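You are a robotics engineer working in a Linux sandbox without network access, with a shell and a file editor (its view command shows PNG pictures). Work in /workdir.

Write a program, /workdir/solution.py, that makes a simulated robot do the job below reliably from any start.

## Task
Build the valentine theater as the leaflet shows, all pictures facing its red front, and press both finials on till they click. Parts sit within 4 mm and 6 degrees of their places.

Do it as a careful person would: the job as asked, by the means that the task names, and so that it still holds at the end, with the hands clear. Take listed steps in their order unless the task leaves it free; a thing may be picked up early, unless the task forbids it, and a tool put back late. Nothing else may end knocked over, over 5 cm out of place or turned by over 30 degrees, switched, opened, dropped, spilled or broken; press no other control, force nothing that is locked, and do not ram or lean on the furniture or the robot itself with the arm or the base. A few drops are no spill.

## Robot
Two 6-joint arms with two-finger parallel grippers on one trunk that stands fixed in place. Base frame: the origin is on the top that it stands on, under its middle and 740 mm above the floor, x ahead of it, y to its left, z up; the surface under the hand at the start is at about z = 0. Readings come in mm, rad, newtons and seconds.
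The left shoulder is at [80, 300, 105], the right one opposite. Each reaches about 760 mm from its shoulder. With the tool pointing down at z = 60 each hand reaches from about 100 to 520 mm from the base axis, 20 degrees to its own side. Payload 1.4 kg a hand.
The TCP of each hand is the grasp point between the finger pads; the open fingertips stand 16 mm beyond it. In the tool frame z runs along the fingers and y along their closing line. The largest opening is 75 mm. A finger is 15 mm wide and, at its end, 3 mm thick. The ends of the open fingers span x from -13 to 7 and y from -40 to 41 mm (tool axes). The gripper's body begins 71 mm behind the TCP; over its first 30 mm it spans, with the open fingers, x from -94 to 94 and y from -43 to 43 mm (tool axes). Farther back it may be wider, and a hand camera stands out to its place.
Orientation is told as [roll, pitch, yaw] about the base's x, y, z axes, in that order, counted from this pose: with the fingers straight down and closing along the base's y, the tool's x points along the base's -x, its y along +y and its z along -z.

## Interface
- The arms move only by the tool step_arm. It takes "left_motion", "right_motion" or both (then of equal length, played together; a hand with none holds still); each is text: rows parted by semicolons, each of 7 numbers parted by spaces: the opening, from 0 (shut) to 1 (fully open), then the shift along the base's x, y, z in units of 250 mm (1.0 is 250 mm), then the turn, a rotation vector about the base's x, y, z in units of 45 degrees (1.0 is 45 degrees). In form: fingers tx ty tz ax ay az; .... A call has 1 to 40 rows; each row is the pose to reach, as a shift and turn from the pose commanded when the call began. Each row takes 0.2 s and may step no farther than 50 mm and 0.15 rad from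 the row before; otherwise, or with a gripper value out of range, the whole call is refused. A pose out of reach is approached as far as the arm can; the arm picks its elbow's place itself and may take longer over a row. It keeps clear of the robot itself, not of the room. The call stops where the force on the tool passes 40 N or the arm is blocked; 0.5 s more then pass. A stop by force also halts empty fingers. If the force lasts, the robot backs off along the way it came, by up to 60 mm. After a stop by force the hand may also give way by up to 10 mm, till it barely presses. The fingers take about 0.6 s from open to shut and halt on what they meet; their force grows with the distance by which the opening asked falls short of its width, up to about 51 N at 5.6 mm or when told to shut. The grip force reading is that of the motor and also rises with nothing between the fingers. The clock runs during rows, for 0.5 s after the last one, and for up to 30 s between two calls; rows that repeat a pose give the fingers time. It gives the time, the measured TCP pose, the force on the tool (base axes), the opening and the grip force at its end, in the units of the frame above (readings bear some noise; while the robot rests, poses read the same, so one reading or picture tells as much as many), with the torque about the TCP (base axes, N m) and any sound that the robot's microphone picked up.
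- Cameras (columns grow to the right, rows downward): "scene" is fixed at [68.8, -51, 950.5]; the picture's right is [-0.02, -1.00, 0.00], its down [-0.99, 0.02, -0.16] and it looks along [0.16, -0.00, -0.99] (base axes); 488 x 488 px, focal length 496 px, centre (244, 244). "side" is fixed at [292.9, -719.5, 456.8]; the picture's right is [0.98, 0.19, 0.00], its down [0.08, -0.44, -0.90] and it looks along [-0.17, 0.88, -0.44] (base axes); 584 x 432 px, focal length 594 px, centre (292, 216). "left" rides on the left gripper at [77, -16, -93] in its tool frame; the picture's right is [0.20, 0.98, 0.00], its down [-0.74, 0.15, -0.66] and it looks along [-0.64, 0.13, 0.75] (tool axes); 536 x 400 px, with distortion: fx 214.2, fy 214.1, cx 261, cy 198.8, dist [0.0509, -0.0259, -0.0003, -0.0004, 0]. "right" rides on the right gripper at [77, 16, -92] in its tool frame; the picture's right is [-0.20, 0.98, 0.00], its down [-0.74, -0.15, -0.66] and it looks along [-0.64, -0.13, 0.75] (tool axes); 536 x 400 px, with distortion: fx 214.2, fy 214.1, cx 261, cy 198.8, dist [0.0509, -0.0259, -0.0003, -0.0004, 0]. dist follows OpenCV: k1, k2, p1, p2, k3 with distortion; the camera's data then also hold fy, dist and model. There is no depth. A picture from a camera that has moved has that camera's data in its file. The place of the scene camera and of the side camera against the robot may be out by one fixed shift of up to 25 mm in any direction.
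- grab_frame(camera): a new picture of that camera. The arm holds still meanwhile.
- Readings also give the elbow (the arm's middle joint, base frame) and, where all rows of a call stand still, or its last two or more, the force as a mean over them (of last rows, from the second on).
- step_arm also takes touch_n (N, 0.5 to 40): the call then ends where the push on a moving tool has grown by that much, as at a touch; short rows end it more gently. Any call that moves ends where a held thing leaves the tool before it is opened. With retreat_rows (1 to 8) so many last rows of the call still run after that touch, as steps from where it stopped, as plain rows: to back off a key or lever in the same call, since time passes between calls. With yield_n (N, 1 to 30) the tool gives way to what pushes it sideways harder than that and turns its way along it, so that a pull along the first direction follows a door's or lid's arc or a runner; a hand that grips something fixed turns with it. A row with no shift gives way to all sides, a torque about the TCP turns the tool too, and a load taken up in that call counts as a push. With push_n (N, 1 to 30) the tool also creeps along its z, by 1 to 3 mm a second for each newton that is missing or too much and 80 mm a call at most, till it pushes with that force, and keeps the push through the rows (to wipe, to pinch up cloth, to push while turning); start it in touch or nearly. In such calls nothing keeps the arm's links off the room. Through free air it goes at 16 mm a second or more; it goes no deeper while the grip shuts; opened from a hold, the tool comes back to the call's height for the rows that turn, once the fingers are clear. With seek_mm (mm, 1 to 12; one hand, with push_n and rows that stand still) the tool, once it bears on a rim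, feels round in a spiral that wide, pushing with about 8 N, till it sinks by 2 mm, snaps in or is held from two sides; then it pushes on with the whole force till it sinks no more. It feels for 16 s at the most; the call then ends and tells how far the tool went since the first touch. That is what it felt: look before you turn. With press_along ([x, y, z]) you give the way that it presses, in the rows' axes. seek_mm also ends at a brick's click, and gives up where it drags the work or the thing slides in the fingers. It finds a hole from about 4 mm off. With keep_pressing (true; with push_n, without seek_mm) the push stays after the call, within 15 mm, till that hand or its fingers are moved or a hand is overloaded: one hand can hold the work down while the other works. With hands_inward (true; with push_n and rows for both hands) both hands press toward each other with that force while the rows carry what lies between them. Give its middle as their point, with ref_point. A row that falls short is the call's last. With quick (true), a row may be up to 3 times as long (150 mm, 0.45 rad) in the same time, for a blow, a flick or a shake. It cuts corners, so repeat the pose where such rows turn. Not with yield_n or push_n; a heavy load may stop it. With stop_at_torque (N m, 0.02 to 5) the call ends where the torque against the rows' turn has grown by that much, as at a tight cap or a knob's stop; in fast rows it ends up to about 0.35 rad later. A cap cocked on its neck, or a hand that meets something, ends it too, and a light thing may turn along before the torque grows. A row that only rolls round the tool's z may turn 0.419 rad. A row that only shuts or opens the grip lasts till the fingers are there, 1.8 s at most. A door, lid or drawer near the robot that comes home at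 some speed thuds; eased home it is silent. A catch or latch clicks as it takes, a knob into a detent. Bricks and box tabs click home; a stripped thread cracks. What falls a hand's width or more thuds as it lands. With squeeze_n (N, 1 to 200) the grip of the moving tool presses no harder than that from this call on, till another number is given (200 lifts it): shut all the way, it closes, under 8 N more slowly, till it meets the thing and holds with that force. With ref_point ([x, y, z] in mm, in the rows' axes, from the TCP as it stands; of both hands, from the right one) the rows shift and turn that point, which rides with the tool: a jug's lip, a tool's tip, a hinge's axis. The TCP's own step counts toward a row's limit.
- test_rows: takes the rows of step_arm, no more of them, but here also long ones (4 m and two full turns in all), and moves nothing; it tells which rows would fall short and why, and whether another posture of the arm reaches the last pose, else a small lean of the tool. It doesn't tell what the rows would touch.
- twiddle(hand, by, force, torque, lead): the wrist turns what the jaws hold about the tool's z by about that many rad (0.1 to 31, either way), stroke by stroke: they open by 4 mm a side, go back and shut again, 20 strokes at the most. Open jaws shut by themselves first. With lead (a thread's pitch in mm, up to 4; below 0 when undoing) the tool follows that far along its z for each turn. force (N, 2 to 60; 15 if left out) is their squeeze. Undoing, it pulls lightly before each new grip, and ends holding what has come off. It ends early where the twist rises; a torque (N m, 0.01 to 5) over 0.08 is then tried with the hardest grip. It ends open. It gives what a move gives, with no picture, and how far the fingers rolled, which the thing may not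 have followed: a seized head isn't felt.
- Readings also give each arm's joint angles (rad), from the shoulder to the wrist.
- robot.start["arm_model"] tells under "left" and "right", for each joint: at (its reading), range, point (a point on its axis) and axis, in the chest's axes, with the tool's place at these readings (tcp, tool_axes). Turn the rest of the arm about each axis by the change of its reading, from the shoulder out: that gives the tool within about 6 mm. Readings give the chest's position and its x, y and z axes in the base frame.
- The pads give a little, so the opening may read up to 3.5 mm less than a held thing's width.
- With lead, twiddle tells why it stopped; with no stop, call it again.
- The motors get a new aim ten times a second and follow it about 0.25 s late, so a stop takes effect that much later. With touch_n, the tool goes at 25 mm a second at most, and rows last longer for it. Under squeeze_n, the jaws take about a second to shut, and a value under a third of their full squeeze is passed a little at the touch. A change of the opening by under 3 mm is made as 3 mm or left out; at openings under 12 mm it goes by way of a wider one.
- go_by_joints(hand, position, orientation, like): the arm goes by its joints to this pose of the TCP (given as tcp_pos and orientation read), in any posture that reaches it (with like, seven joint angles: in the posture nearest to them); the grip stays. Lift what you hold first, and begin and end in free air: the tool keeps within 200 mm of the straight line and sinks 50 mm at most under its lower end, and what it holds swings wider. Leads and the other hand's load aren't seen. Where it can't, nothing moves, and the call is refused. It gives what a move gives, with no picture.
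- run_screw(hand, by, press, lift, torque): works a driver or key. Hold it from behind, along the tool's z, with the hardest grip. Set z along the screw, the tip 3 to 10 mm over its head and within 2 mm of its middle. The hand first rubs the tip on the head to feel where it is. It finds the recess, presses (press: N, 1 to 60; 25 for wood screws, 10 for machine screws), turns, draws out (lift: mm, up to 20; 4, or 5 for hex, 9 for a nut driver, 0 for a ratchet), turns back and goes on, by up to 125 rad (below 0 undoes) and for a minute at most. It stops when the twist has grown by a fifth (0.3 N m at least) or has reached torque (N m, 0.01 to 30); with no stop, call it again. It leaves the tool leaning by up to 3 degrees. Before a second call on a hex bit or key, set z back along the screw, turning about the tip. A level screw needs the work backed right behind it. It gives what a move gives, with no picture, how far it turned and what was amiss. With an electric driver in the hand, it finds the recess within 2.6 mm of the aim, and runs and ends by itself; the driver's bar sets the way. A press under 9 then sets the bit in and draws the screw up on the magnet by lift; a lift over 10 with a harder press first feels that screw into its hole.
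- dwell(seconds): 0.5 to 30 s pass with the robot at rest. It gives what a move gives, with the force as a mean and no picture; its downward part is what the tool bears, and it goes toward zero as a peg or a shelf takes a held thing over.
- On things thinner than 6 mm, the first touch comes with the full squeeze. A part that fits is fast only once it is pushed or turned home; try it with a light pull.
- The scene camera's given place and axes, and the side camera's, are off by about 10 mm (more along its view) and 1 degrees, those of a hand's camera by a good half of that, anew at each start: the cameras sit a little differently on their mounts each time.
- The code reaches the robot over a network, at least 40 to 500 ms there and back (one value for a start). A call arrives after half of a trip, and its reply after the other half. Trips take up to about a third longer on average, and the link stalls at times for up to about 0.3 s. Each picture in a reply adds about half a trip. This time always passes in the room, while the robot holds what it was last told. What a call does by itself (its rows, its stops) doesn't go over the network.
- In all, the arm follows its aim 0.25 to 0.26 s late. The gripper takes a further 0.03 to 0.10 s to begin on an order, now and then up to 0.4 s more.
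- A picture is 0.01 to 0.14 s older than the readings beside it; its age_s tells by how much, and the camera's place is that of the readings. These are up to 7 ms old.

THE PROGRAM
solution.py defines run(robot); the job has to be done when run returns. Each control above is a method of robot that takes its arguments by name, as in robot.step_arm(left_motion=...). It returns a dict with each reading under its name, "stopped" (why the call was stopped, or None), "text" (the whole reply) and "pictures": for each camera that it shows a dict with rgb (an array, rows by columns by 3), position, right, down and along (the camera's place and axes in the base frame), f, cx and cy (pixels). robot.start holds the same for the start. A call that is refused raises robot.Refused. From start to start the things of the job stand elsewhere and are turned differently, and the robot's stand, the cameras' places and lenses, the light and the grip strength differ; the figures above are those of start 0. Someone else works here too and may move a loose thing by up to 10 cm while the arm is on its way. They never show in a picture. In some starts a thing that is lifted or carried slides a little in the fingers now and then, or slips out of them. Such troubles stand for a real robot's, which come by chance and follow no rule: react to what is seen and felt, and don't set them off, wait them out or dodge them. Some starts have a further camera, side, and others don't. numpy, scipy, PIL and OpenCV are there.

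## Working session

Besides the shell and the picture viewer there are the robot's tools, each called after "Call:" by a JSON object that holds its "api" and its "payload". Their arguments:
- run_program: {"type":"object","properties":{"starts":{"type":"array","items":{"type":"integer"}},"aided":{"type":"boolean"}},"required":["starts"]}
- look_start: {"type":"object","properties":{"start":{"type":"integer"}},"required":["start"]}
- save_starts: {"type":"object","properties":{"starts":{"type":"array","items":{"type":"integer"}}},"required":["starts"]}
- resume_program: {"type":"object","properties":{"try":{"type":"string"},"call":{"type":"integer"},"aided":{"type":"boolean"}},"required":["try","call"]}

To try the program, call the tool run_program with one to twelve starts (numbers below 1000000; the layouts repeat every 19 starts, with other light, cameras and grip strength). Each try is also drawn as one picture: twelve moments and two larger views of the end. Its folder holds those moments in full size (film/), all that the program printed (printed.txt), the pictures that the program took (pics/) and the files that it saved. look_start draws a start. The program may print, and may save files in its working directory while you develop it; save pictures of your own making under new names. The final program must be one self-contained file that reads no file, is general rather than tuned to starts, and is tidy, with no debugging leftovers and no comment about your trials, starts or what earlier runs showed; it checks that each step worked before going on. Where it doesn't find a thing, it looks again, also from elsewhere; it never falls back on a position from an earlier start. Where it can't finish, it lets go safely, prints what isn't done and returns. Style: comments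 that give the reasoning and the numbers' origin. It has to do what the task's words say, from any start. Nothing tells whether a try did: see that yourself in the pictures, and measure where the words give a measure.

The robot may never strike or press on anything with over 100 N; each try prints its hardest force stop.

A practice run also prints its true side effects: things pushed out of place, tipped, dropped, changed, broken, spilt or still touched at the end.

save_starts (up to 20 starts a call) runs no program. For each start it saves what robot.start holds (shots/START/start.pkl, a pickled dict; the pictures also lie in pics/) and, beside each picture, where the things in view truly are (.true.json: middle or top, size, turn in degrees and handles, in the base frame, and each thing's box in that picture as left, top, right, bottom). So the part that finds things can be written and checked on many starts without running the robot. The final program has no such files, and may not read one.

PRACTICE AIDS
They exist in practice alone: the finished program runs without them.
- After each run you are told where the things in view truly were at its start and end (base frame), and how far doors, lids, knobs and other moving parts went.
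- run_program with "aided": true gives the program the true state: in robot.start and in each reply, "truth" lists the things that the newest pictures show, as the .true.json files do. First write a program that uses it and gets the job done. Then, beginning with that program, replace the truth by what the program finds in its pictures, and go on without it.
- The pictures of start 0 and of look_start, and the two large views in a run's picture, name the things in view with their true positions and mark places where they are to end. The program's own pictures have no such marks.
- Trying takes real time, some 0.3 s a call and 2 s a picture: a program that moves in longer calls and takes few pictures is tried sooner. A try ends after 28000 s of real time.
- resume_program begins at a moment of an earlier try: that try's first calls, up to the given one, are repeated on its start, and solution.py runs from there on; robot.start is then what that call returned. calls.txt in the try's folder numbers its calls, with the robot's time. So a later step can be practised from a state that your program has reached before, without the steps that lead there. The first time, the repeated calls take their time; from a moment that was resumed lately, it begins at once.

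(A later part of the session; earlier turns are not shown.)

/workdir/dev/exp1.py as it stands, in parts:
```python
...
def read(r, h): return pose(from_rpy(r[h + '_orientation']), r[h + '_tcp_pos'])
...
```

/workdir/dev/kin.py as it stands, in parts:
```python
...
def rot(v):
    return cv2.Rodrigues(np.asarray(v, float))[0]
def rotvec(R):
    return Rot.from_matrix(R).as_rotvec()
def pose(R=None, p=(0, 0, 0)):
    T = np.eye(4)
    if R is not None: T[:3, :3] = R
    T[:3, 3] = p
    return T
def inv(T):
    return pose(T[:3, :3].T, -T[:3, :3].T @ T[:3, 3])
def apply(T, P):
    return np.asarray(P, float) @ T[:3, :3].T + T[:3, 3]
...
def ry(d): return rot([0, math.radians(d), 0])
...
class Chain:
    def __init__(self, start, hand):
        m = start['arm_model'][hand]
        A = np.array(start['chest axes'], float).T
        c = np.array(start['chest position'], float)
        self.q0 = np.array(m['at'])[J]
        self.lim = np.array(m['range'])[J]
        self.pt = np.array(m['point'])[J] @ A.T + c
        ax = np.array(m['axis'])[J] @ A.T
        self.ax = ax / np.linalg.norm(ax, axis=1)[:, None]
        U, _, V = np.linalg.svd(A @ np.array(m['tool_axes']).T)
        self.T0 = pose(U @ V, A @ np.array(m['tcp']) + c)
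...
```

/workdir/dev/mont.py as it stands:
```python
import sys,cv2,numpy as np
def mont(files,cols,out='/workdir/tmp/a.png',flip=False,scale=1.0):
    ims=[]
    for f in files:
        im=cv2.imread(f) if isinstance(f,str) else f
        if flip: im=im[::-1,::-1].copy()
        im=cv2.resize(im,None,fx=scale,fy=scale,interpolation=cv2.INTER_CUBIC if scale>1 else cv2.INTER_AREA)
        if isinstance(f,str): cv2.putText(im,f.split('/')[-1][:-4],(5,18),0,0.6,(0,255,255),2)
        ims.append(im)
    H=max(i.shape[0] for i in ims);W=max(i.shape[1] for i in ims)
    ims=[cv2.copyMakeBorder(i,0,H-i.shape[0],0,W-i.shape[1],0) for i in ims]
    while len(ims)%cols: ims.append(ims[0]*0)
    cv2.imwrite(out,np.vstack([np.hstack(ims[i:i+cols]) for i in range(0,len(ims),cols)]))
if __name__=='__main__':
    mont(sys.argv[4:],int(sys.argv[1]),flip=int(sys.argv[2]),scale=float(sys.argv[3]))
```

View /workdir/tmp/a.png

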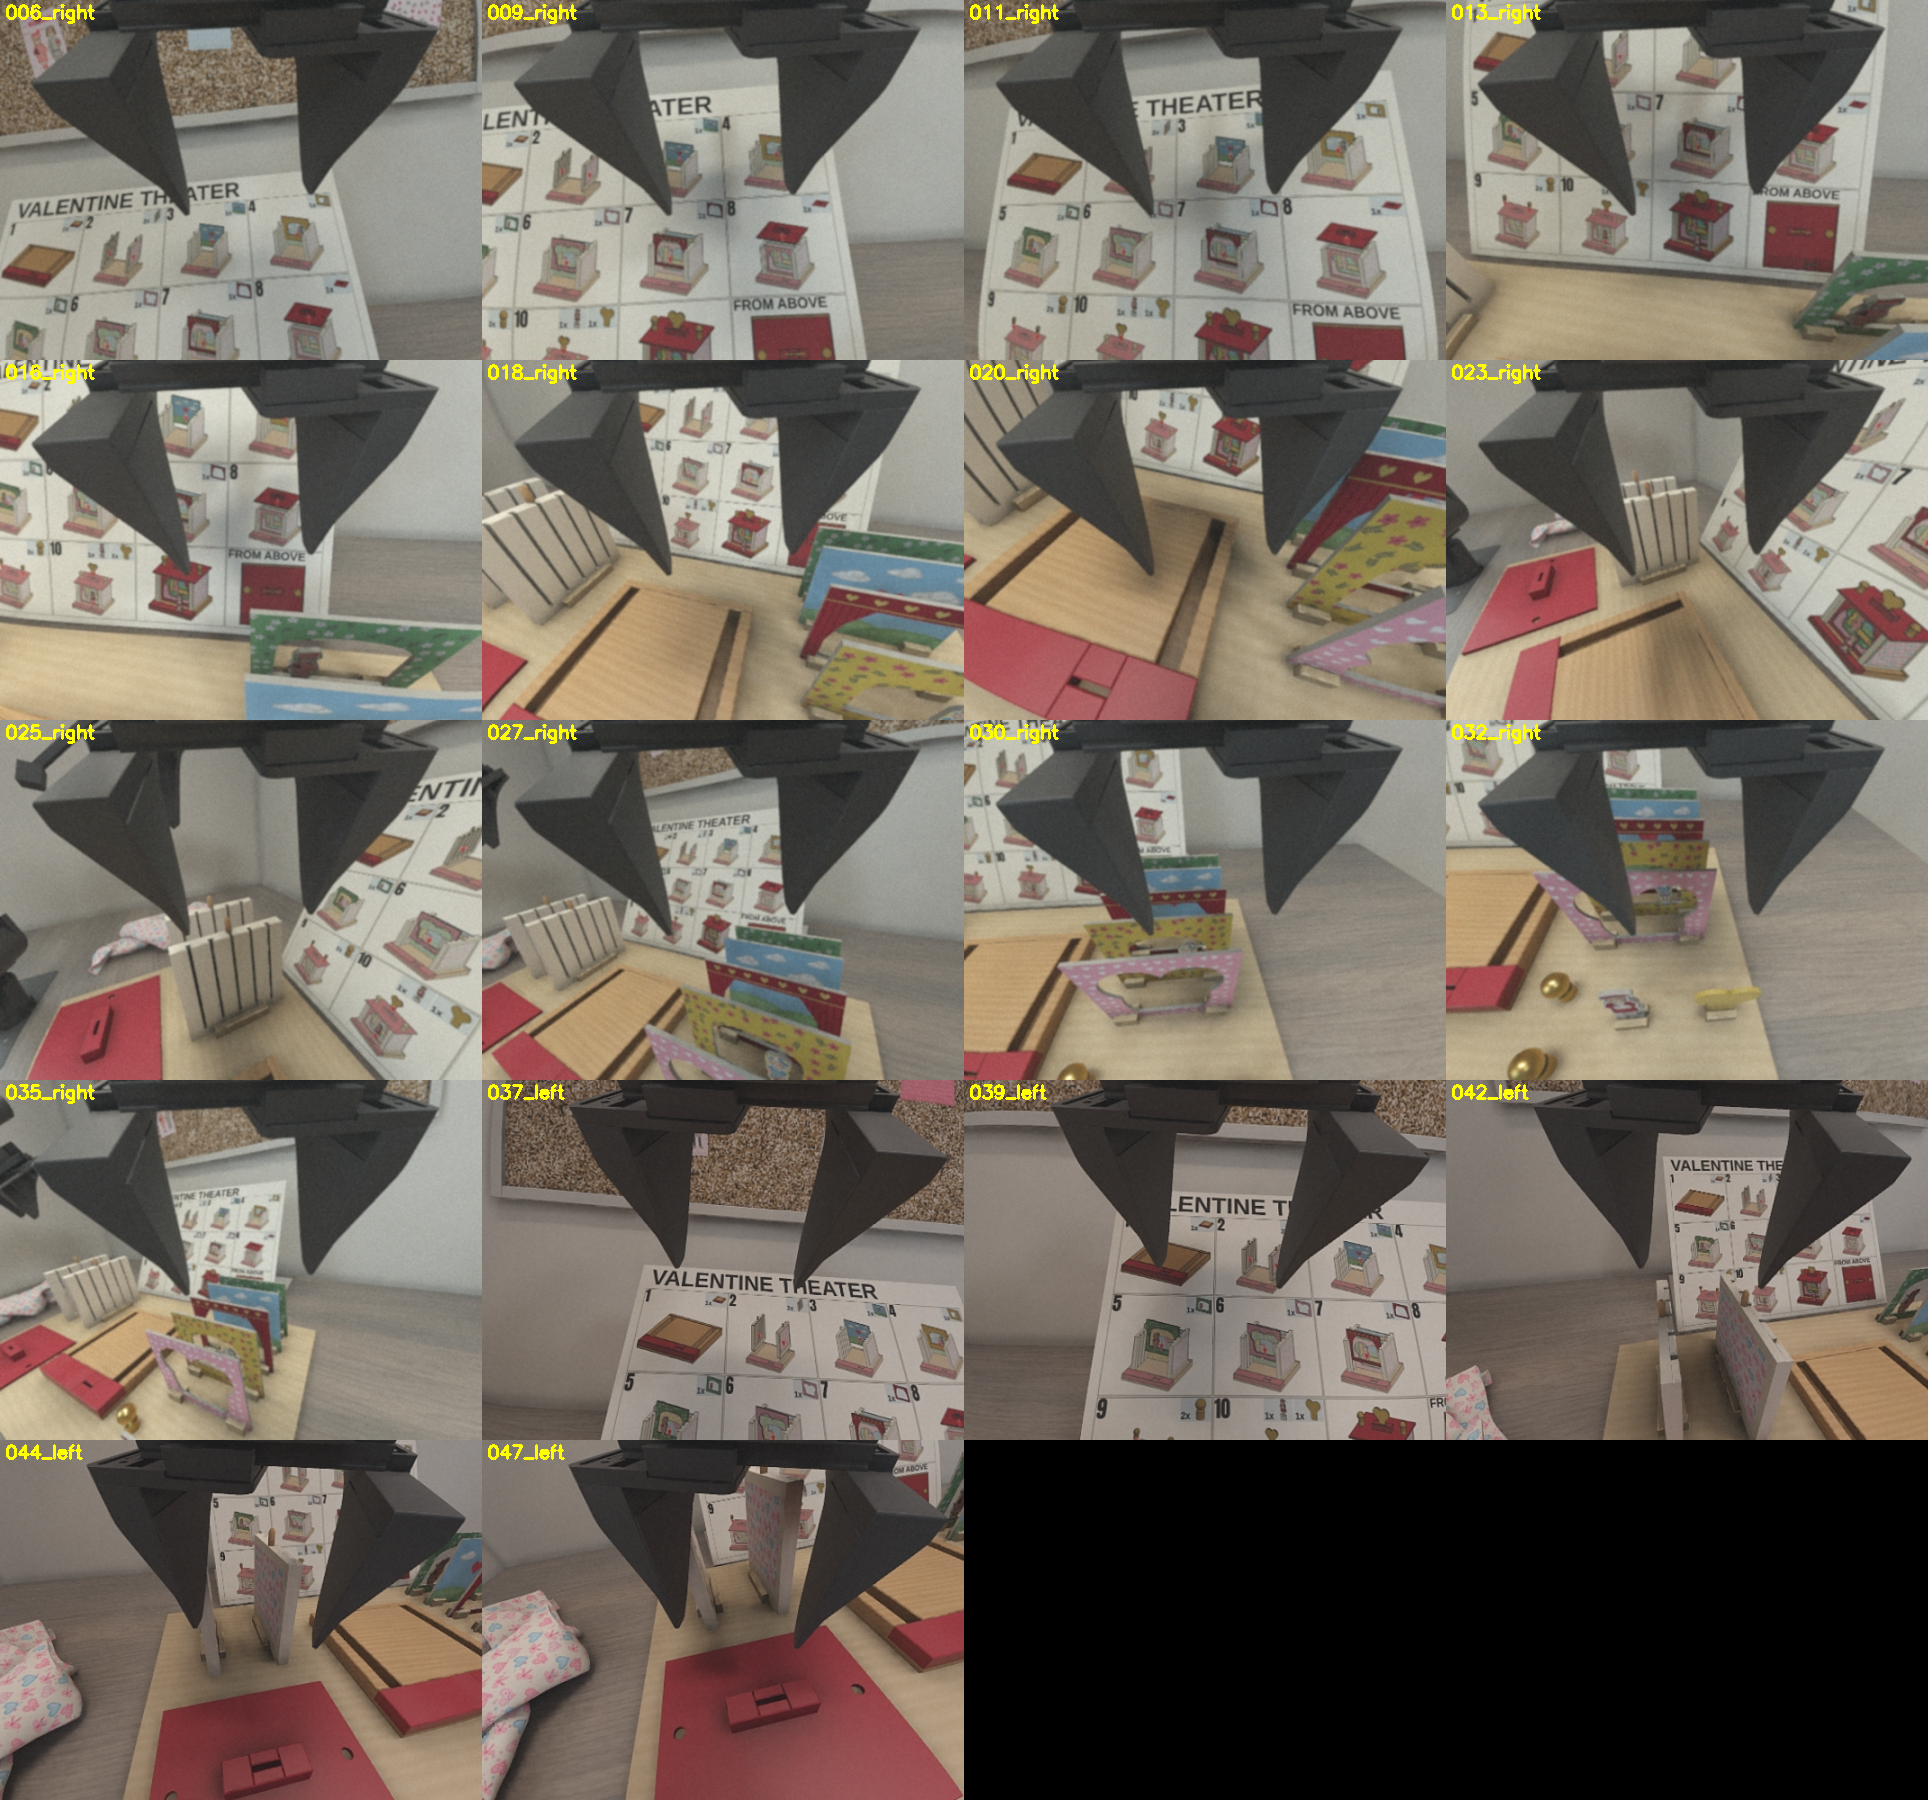

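```bash
cd /workdir
python3 -c "
import cv2,sys
sys.path.insert(0,'dev')
from mont import mont
P='runs/003_start16/pics/'
def c(n,x,y,w,h,s): 
    im=cv2.imread(P+n+'.png')[::-1,::-1][y:y+h,x:x+w]
    return cv2.resize(im,None,fx=s,fy=s,interpolation=cv2.INTER_CUBIC)
mont([c('039_left',260,150,200,170,3.5),c('025_right',170,180,200,190,3.5),c('047_left',190,200,280,170,2.5),c('020_right',0,130,350,270,2.2)],2)
"
```

```text
(no output)
```

View /workdir/tmp/a.png

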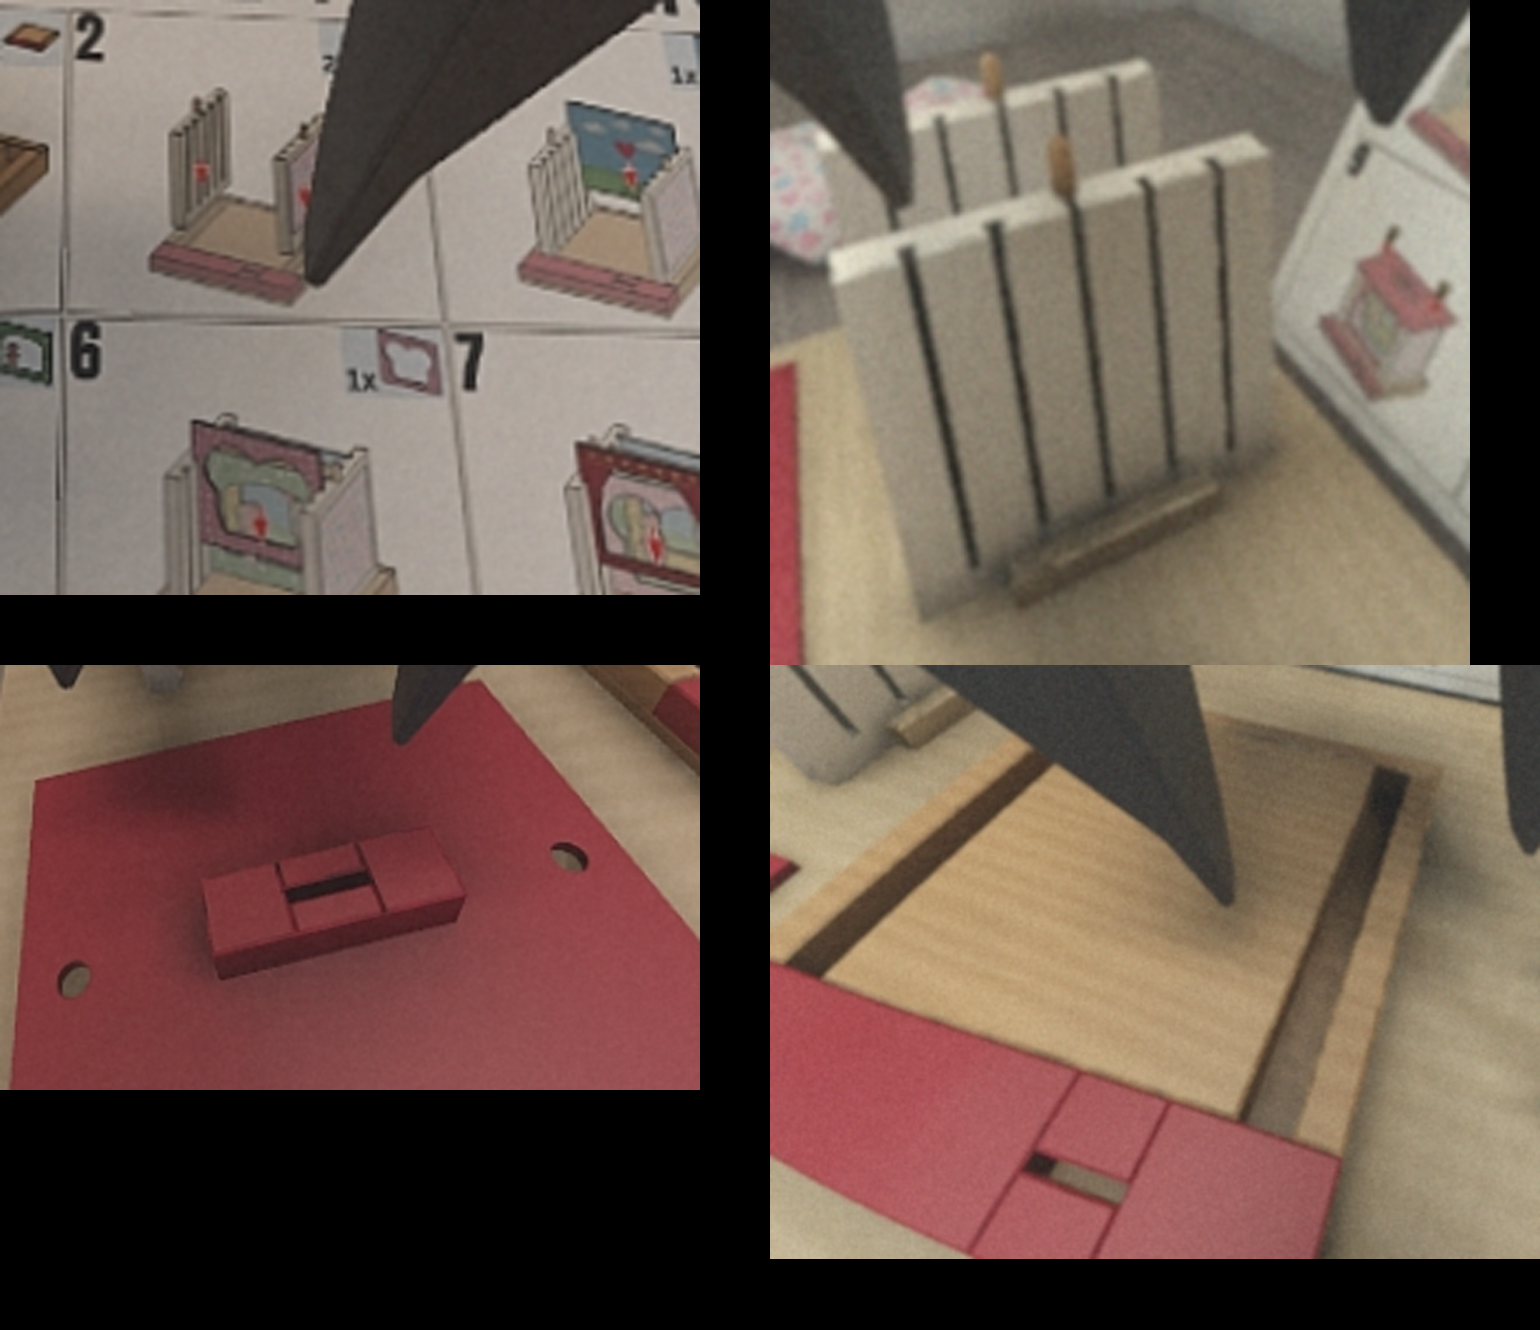

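```bash
cd /workdir/dev && cat > vis.py <<'EOF'
from scipy.spatial import ConvexHull
from scipy.ndimage import gaussian_filter1d

COLOURS = dict(table=(128, 118, 112), board=(196, 172, 132), stage=(210, 170, 122), red=(182, 72, 84),
               wall=(222, 212, 196), groove=(62, 58, 52), slot=(105, 80, 58), paper=(205, 198, 192), peg=(200, 150, 95),
               holder=(188, 165, 125), edge=(225, 220, 218), hearts=(205, 180, 180), hole=(70, 40, 36), black=(62, 60, 60),
               pink=(225, 165, 195), yellow=(200, 175, 80), curtain=(150, 50, 62), blue=(130, 180, 225),
               green=(90, 140, 95), gold=(170, 130, 50), crest=(215, 185, 80), cat=(190, 175, 180), room=(150, 147, 143))

class Solid:
    def __init__(self, pts, colour, smooth=False, edges=True, **sides):
        self.pts = np.array(pts, float)
        hull = ConvexHull(self.pts)
        _, first, face = np.unique(np.round(hull.equations, 4) + 0.0, axis=0, return_index=True, return_inverse=True)
        face = face.ravel()
        self.normals, self.offsets = hull.equations[first, :3], hull.equations[first, 3]
        self.smooth = smooth
        self.known = colour is not None
        self.colours = np.tile(np.array(COLOURS[colour or 'black'], float), (len(first), 1))
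        for side, c in sides.items():
            self.colours[self.normals[:, 'xyz'.index(side[0])] * (1 if side[1] == 'p' else -1) > 0.9] = COLOURS[c]
        found = [(*np.delete(tri, k), face[i], face[j]) for i, tri in enumerate(hull.simplices)
                 for k, j in enumerate(hull.neighbors[i]) if face[i] < face[j]]
        self.edges = np.array(found if edges else [], int).reshape(-1, 4)

def box(x, y, z, colour, **kw):
    return Solid([(a, b, c) for a in x for b in y for c in z], colour, **kw)

def lathe(profile, colour, at=(0, 0), n=12, **kw):
    turn = np.arange(n) * 2 * math.pi / n
    return Solid([(at[0] + r * math.cos(a), at[1] + r * math.sin(a), z) for r, z in profile for a in turn], colour, **kw)

class View:
    def __init__(self, pic):
        self.rgb = np.ascontiguousarray(pic['rgb'])
        self.h, self.w = self.rgb.shape[:2]
        self.f = np.array([pic['f'], pic.get('fy', pic['f'])], float)
        self.c = np.array([pic['cx'], pic['cy']], float) - 0.5
        self.dist = np.array(pic.get('dist', np.zeros(5)), float)
        U, _, V = np.linalg.svd(np.array([pic['right'], pic['down'], pic['along']], float).T)
        self.given = pose(U @ V, pic['position'])
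        self.T = self.given.copy()
        self.log = np.log(self.rgb.astype(np.float32) + 25)
    def ideal(self, P):
        Pc = (np.asarray(P, float) - self.T[:3, 3]) @ self.T[:3, :3]
        return Pc[..., :2] / np.maximum(Pc[..., 2:], 1e-3) * self.f, Pc[..., 2]
    def distort(self, uv):
        x, y = uv[..., 0] / self.f[0], uv[..., 1] / self.f[1]
        k1, k2, p1, p2, k3 = self.dist[:5]
        r2 = np.minimum(x * x + y * y, 2.9)
        g = 1 + r2 * (k1 + r2 * (k2 + r2 * k3))
        return np.stack([x * g + 2 * p1 * x * y + p2 * (r2 + 2 * x * x), y * g + p1 * (r2 + 2 * y * y) + 2 * p2 * x * y], -1) * self.f + self.c
    def pixel(self, P):
        return self.distort(self.ideal(P)[0])
    def inside(self, uv, rim=0):
        p = self.distort(uv)
        return (p[..., 0] > rim) & (p[..., 0] < self.w - 1 - rim) & (p[..., 1] > rim) & (p[..., 1] < self.h - 1 - rim)
    def sample(self, uv, image=None):
        p = self.distort(uv).astype(np.float32)
        return cv2.remap(self.log if image is None else image, p[..., 0], p[..., 1], cv2.INTER_LINEAR, borderMode=cv2.BORDER_REPLICATE)
    def rays(self, uv):
        return np.concatenate([uv / self.f, np.ones(uv.shape[:-1] + (1,))], -1) @ self.T[:3, :3].T

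def cast(view, uv, bodies):
    """bodies: name -> (solids, T).  Gives depth, colour and body number along each ray."""
    D = view.rays(uv)
    depth = np.full(len(uv), np.inf)
    colour = np.tile(np.array(COLOURS['room'], float), (len(uv), 1))
    owner = np.full(len(uv), -1)
    for k, (solids, T) in enumerate(bodies.values()):
        eye = (view.T[:3, 3] - T[:3, 3]) @ T[:3, :3]
        for s in solids:
            p, z = view.ideal(apply(T, s.pts))
            if z.max() < 5: continue
            if z.min() > 5:
                lo, hi = p.min(0), p.max(0)
                i = np.flatnonzero((uv[:, 0] >= lo[0]) & (uv[:, 0] <= hi[0]) & (uv[:, 1] >= lo[1]) & (uv[:, 1] <= hi[1]))
            else:
                i = np.arange(len(uv))
            if not len(i): continue
            N = s.normals @ T[:3, :3].T
            slope = D[i] @ N.T
            t = -(s.normals @ eye + s.offsets) / np.where(np.abs(slope) < 1e-9, 1e-9, slope)
            near = np.where(slope < -1e-9, t, -np.inf)
            f = near.argmax(1)
            t_in = near[np.arange(len(i)), f]
            hit = (t_in > 5) & (t_in < np.where(slope < -1e-9, np.inf, t).min(1)) & (t_in < depth[i])
            i, f = i[hit], f[hit]
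            depth[i], owner[i] = t_in[hit], (k if s.known else -2)
            colour[i] = (s.colours * (0.70 + 0.30 * N[:, 2:]))[f]
    return depth, colour, owner

HALF = 10
class Edges:
    """Points on the visible edges of the named bodies, each with how well the picture fits at each offset across it."""
    def __init__(self, view, bodies, names, spacing=5.0):
        rows = []
        order = list(bodies)
        for name in names:
            solids, T = bodies[name]
            eye = (view.T[:3, 3] - T[:3, 3]) @ T[:3, :3]
            for j, s in enumerate(solids):
                if not len(s.edges): continue
                front = (s.normals @ eye + s.offsets > 0).astype(int)
                shown = front[s.edges[:, 2]] + front[s.edges[:, 3]]
                e = s.edges[shown == 1 if s.smooth else shown >= 1]
                P = apply(T, s.pts)
                rows.append(np.c_[P[e[:, 0]], P[e[:, 1]], np.full(len(e), order.index(name)), np.full(len(e), j), e[:, :2]])
        rows = np.concatenate(rows)
        A, B = rows[:, :3], rows[:, 3:6]
        za, zb = view.ideal(A)[1], view.ideal(B)[1]
        keep = np.maximum(za, zb) > 31
        rows, A, B, za, zb = rows[keep], A[keep], B[keep], za[keep, None], zb[keep, None]
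        A, B = (np.where(za < 30, A + (B - A) * (30 - za) / (zb - za + 1e-9), A),
                np.where(zb < 30, B + (A - B) * (30 - zb) / (za - zb + 1e-9), B))
        (a, za), (b, zb) = view.ideal(A), view.ideal(B)
        length = np.linalg.norm(b - a, axis=1)
        count = np.where(length > 1.5, np.maximum(1, length // spacing), 0).astype(int)
        e = np.repeat(np.arange(len(a)), count)
        s = (np.arange(len(e)) - np.repeat(np.cumsum(count) - count, count) + 0.5) / count[e]
        uv = a[e] + (b - a)[e] * s[:, None]
        keep = view.inside(uv, 4)
        e, s, uv = e[keep], s[keep], uv[keep]
        s3 = s * za[e] / (s * za[e] + (1 - s) * zb[e])
        P = A[e] + (B - A)[e] * s3[:, None]
        z = za[e] + (zb - za)[e] * s3
        along = (b - a)[e] / length[e, None]
        n = np.c_[-along[:, 1], along[:, 0]]
        depth = cast(view, np.concatenate([uv + 0.02 * n, uv - 0.02 * n]), bodies)[0].reshape(2, -1)
        keep = depth.max(0) > z - 0.4
        e, uv, P, z, n = e[keep], uv[keep], P[keep], z[keep], n[keep]
        steps = (np.arange(2 * HALF) - HALF + 0.5) * 0.5
        depth, colour, owner = cast(view, (uv[:, None] + n[:, None] * steps[:, None]).reshape(-1, 2), bodies)
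        colour = np.log(colour + 25).reshape(len(uv), 2 * HALF, 3)
        owner, depth = owner.reshape(len(uv), 2 * HALF), depth.reshape(len(uv), 2 * HALF)
        body = rows[e, 6].astype(int)
        jump = np.diff(colour, axis=1)
        hidden = ((owner != body[:, None]) & (depth < z[:, None] - 4))[:, HALF - 5:HALF + 5].any(1)
        keep = (np.linalg.norm(jump[:, HALF - 1], axis=1) > 0.10) & ~(owner == -2).any(1) & ~hidden
        self.uv, self.P, self.n, self.body, self.rows = uv[keep], P[keep], n[keep], body[keep], rows[e[keep]]
        self.line = e[keep]
        self.names = order
        self.view = view
        self.window = np.exp(-0.5 * ((np.arange(2 * HALF - 1) - HALF + 1) * 0.5 / 2.4) ** 2)
        self.template = gaussian_filter1d(jump[keep], 2.0, axis=1, mode='constant')
        nf = self.n * view.f
        self.pull = np.c_[nf, -(self.n * self.uv).sum(1)] / z[keep, None] @ view.T[:3, :3].T
    def twist_rows(self, origin):
        return np.c_[self.pull, np.cross(self.P - origin, self.pull)]
    def match(self, reach):
        k = self.k = int(2 * reach) + 2
        steps = (np.arange(2 * (HALF + k)) - HALF - k + 0.5) * 0.5
        line = self.uv[:, None] + self.n[:, None] * steps[:, None]
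        along = np.c_[self.n[:, 1], -self.n[:, 0]][:, None]
        real = sum(self.view.sample(line + along * o) for o in (-2, -1, 0, 1, 2)) / 5
        real = gaussian_filter1d(np.diff(real, axis=1), 1.2, axis=1)
        windows = np.lib.stride_tricks.sliding_window_view(real, 2 * HALF - 1, axis=1)
        t = self.template / np.sqrt(np.einsum('nkc,k->n', self.template ** 2, self.window))[:, None, None]
        self.dot = np.einsum('nsck,nkc->ns', windows, (t * self.window[:, None]).astype(np.float32))
        energy = np.lib.stride_tricks.sliding_window_view((real ** 2).sum(2), 2 * HALF - 1, axis=1) @ self.window
        self.score = self.dot / np.sqrt(energy + 0.06 ** 2) * self.view.inside(line[:, HALF:HALF + 2 * k + 1], 1)
        self.offsets = (np.arange(2 * k + 1) - k) * 0.5
        d = self.dot
        self.peak = np.zeros(d.shape, bool)
        self.peak[:, 1:-1] = (d[:, 1:-1] > d[:, :-2]) & (d[:, 1:-1] >= d[:, 2:]) & (self.score[:, 1:-1] > 0.35)
        self.fine = np.tile(self.offsets, (len(d), 1))
        self.fine[:, 1:-1] += np.clip(0.25 * (d[:, 2:] - d[:, :-2]) / np.maximum(2 * d[:, 1:-1] - d[:, 2:] - d[:, :-2], 1e-6), -0.25, 0.25)
    def pick(self, expected, width):
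        merit = self.peak * self.score ** 2 * np.exp(-0.5 * ((self.fine - expected[:, None]) / width) ** 2)
        j = merit.argmax(1)
        i = np.arange(len(j))
        return self.fine[i, j], merit[i, j]
    def agreement(self, width):
        return gaussian_filter1d(self.peak * self.score ** 2, 2 * width, axis=1, mode='constant') * (2 * width * 2.5066)

def search(E, Jm, mean, cov, rng, rounds=5, n=1200):
    """The state change, drawn from the Gaussian, that puts most edge points on matching edges."""
    w, V = np.linalg.eigh(cov)
    L = V * np.sqrt(np.maximum(w, 0))
    _, sv, Vt = np.linalg.svd(Jm @ L / math.sqrt(len(Jm)), full_matrices=False)
    dims = max(1, min(8, int((sv > 0.4).sum())))
    L = L @ Vt[:dims].T
    JL, base, sv = Jm @ L, Jm @ mean, sv[:dims]
    X = rng.normal(size=(4 * n, dims)) * 1.2
    X[0] = 0
    i = np.arange(len(Jm))
    width = max(1.0, 0.22 * sv[0])
    for _ in range(rounds):
        table = E.agreement(width)
        table -= table.mean(1, keepdims=True)
        j = np.clip(np.rint((X @ JL.T + base) * 2).astype(int) + E.k, 0, 2 * E.k)
        gain = table[i, j].mean(1) - 0.002 * (X ** 2).sum(1)
        best = X[np.argsort(-gain)[:24]]
        X = np.repeat(best, n // 24, 0)
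        X[1:] += rng.normal(size=X[1:].shape) * np.minimum(0.5 * width / sv, 0.6)
        width = max(0.8, width * 0.68)
    return mean + L @ best[0]
EOF
cat > geo.py <<'EOF'
G0 = dict(sx0=-86, sx1=82, sy=82, sz=26, slot_y0=57.2, slot_y1=70.6, slot_x0=-51.5, slot_x1=74.5, slot_z=12, cat_x=-68, cat_y=-29.5, cat_w=2.2, cat_l=11,
          wl=62, wt0=-6, wt1=6.4, wh=122, gs=22, gw=2.0, gd=-1, gz=14, peg_r=3, peg_y=2, peg_h=140,
          rx=66, ry=80, rt=4, bx=10, by=31, bz=21, rsx=2.2, rsy=11, hole_y=66, hole_r=4, hole_x=0, b_x=0,
          cw=62, ct=1.4, ch=108, hz=19, wh_l=40, wh_i=7, wh_o=13, ch_y0=34, ch_y1=56, ch_i=2, ch_o=8, lx0=168, lx1=358, lz=263)
def build(g):
    class N: pass
    g_ = N(); g_.__dict__.update(g); g = g_
    M = {}
    z = (6, g.sz)
    S = [box((g.slot_x0, g.slot_x1), (-g.slot_y0, g.slot_y0), z, 'stage', yp='slot', yn='slot'),
         box((g.slot_x1, g.sx1), (-g.slot_y1, g.slot_y1), z, 'stage', xn='slot'),
         box((g.slot_x0, g.sx1), (g.slot_y1, g.sy), z, 'stage', yn='slot'),
         box((g.slot_x0, g.sx1), (-g.sy, -g.slot_y1), z, 'stage', yp='slot'),
         box((g.slot_x0, g.slot_x1), (-g.slot_y1, g.slot_y1), (6, g.slot_z), 'slot', edges=False),
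         box((g.sx0, g.slot_x0), (g.cat_y + g.cat_l, g.sy), z, 'red', yn='hole', xp='hole'),
         box((g.sx0, g.slot_x0), (-g.sy, g.cat_y - g.cat_l), z, 'red', yp='hole', xp='hole'),
         box((g.sx0, g.cat_x - g.cat_w), (g.cat_y - g.cat_l, g.cat_y + g.cat_l), z, 'red', xp='hole'),
         box((g.cat_x + g.cat_w, g.slot_x0), (g.cat_y - g.cat_l, g.cat_y + g.cat_l), z, 'red', xn='hole')]
    M['stage'] = S
    B = [box((-160, 160), (-300, 300), (0, 6), 'board')]
    for y in (150, 230):
        for s in (-1, 1):
            B.append(box((72 - g.wh_l, 72 + g.wh_l), (y + s * g.wh_i, y + s * g.wh_o), (6, g.hz), 'holder'))
    for x in (-25, 13, 51, 89, 127):
        for s in (-1, 1):
            for t in (-1, 1):
                B.append(box((x + s * g.ch_i, x + s * g.ch_o), (-195 + t * g.ch_y0, -195 + t * g.ch_y1), (6, g.hz), 'holder', edges=False))
    M['board'] = B
    M['room'] = [box((-600, 420), (-700, 700), (-20, 0), 'table', edges=False),
                 Solid([(x, y, z) for y in (-210, 210) for x, z in ((g.lx0, 0), (g.lx1, g.lz), (g.lx1, 0))], 'paper', edges=False)]
    W = [box((-g.wl, g.wl), (g.gd, g.wt1), (0, g.wh), 'wall', yp='hearts', yn='groove'),
         box((-g.wl, g.wl), (g.wt0, g.gd), (0, g.gz), 'wall', zp='groove')]
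    cuts = [-g.wl] + [k * g.gs + s * g.gw for k in range(-2, 3) for s in (-1, 1)] + [g.wl]
    for k in range(6):
        W.append(box(cuts[2 * k:2 * k + 2], (g.wt0, g.gd), (g.gz, g.wh), 'wall', xp='groove' if k < 5 else 'wall', xn='groove' if k else 'wall'))
    W.append(lathe([(g.peg_r, g.wh), (g.peg_r, g.peg_h - 3), (0.5 * g.peg_r, g.peg_h)], 'peg', (0, g.peg_y), smooth=True))
    M['wall'] = W
    for c in ('pink', 'yellow', 'curtain', 'blue', 'green'):
        M[c] = [box((-g.ct, g.ct), (-g.cw, g.cw), (0, g.ch), 'edge', xn=c, xp=c)]
    z = (g.rt, g.bz)
    M['roof'] = [box((-g.rx, g.rx), (-g.ry, g.ry), (0, g.rt), 'red'),
                 box((g.b_x - g.bx, g.b_x + g.bx), (g.rsy, g.by), z, 'red', yn='hole'), box((g.b_x - g.bx, g.b_x + g.bx), (-g.by, -g.rsy), z, 'red', yp='hole'),
                 box((g.b_x + g.rsx, g.b_x + g.bx), (-g.rsy, g.rsy), z, 'red', xn='hole'), box((g.b_x - g.bx, g.b_x - g.rsx), (-g.rsy, g.rsy), z, 'red', xp='hole')] + \
                [lathe([(g.hole_r, g.rt - 1), (g.hole_r, g.rt + 0.02)], 'slot', (g.hole_x, s * g.hole_y), smooth=True) for s in (-1, 1)]
    return M
def layout(M, TB):
    B = dict(room=(M['room'], TB), board=(M['board'], TB), stage=(M['stage'], TB),
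             wall0=(M['wall'], TB @ pose(None, (72, 150, 6))), wall1=(M['wall'], TB @ pose(None, (72, 230, 6))),
             roof=(M['roof'], TB @ pose(None, (-88, 200, 6))))
    for c, x in zip(('pink', 'yellow', 'curtain', 'blue', 'green'), (-25, 13, 51, 89, 127)):
        B[c] = (M[c], TB @ pose(ry(0 if c == 'blue' else -3), (x, -195, 6)))
    return B
EOF
cat > dbg.py <<'EOF'
exec(open('/workdir/dev/kin.py').read()); exec(open('/workdir/dev/vis.py').read()); exec(open('/workdir/dev/geo.py').read())
from mont import mont
np.set_printoptions(precision=2, suppress=True, linewidth=170)
def nudge(T, d): return pose(rot(d[3:]) @ T[:3, :3], T[:3, 3] + d[:3])
def draw(view, E, s=2, res=True):
    im = cv2.resize(view.rgb[:, :, ::-1], None, fx=s, fy=s, interpolation=cv2.INTER_CUBIC)
    if res:
        d, m = E.pick(np.zeros(len(E.uv)), 1.5)
    for i, p in enumerate((view.distort(E.uv) + 0.5) * s - 0.5):
        good = (not res) or (m[i] > 0.15 and abs(d[i]) < 1)
        cv2.circle(im, tuple(int(v * 16) for v in p), 14, (0, 255, 0) if good else (0, 0, 255), -1, cv2.LINE_AA, 4)
    return im
def fitcam(view, bodies, names, sig=(6, 0.05), rng=np.random.default_rng(0)):
    T0 = view.T.copy()
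    cov = np.diag([sig[0] ** 2] * 3 + [sig[1] ** 2] * 3)
    x = np.zeros(6)
    for it, (reach, sc) in enumerate([(40, 1), (14, 0.3), (4, 0), (3, 0)]):
        E = Edges(view, bodies, names)
        if len(E.uv) < 20: return None, None
        E.match(reach)
        Jm = -E.twist_rows(view.T[:3, 3])
        dx = search(E, Jm, np.zeros(6), cov * sc ** 2, rng) if sc else np.zeros(6)
        for width in (2, 1.4, 1, 0.8, 0.7):
            d, m = E.pick(Jm @ dx, width)
            H = (Jm.T * m) @ Jm / 1.0 + np.linalg.inv(cov)
            dx = np.linalg.solve(H, (Jm.T * m) @ d / 1.0 - np.linalg.inv(cov) @ x)
        x += dx
        view.T = nudge(view.T, dx)
    E = Edges(view, bodies, names); E.match(3)
    return E, np.linalg.inv(H)
EOF
cat > t1.py <<'EOF'
from dbg import *
L=pickle.load(open('../runs/003_start16/log.pkl','rb'))
M=build(G0); B=layout(M,pose(None,(295,-10,0)))
names=[n for n in B if n!='room']
ims=[]
for i,(n,k,r) in enumerate(L):
    if n!='grab_frame': continue
    for c,p in r['pictures'].items():
        v=View(p); t=time.time()
        E,C=fitcam(v,B,names,(12,0.02) if c=='scene' else (6,0.05))
        if E is None: continue
        d,m=E.pick(np.zeros(len(E.uv)),1)
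        print(i,c,len(d),'%.2f'%m.mean(),v.T[:3,3]-v.given[:3,3],np.degrees(rotvec(v.T[:3,:3]@v.given[:3,:3].T)),'%.1fs'%(time.time()-t))
        if i in (3,16,18,22,40,26): ims.append(draw(v,E,1.6)[::(1 if c=='scene' else -1),::(1 if c=='scene' else -1)][:640])
mont(ims,2)
EOF
python3 t1.py
```

```text
3 scene 1117 0.66 [ 17.7  -10.85   1.96] [ 0.1   0.29 -0.41] 0.6s
12 right 273 0.52 [ 8.   -1.63 -6.93] [-0.99  0.85  0.41] 0.2s
14 right 303 0.64 [ 8.37  1.43 -7.85] [-1.59  1.08 -0.06] 0.2s
16 right 1057 0.59 [ 6.9   2.22 -7.49] [-1.75  0.76  0.47] 0.5s
18 right 1287 0.35 [ 6.92 -1.47 -9.15] [-1.13  0.14  0.45] 0.6s
20 right 739 0.59 [ 2.54  7.75 -5.95] [-2.31  0.4   0.55] 0.4s
22 right 657 0.64 [ 2.69  8.22 -6.57] [-2.32  0.22  0.39] 0.3s
24 right 934 0.65 [ 5.67  3.78 -4.7 ] [-1.34  0.69  0.15] 0.4s
26 right 605 0.53 [ 5.61 -0.43 -7.34] [-0.62  0.67  0.28] 0.2s
28 right 610 0.45 [ 6.18 -1.03 -7.76] [-0.63  0.71  0.34] 0.2s
30 right 887 0.61 [ 4.95  5.18 -4.84] [-0.4   0.8   0.33] 0.4s
36 left 469 0.55 [ 2.41  3.63 -9.23] [ 2.77 -3.27 -2.29] 0.2s
38 left 862 0.46 [ -0.65   5.43 -12.95] [ 2.04 -4.21 -2.88] 0.4s
40 left 917 0.35 [ -2.     7.66 -12.2 ] [ 1.47 -5.16 -3.53] 0.4s
```

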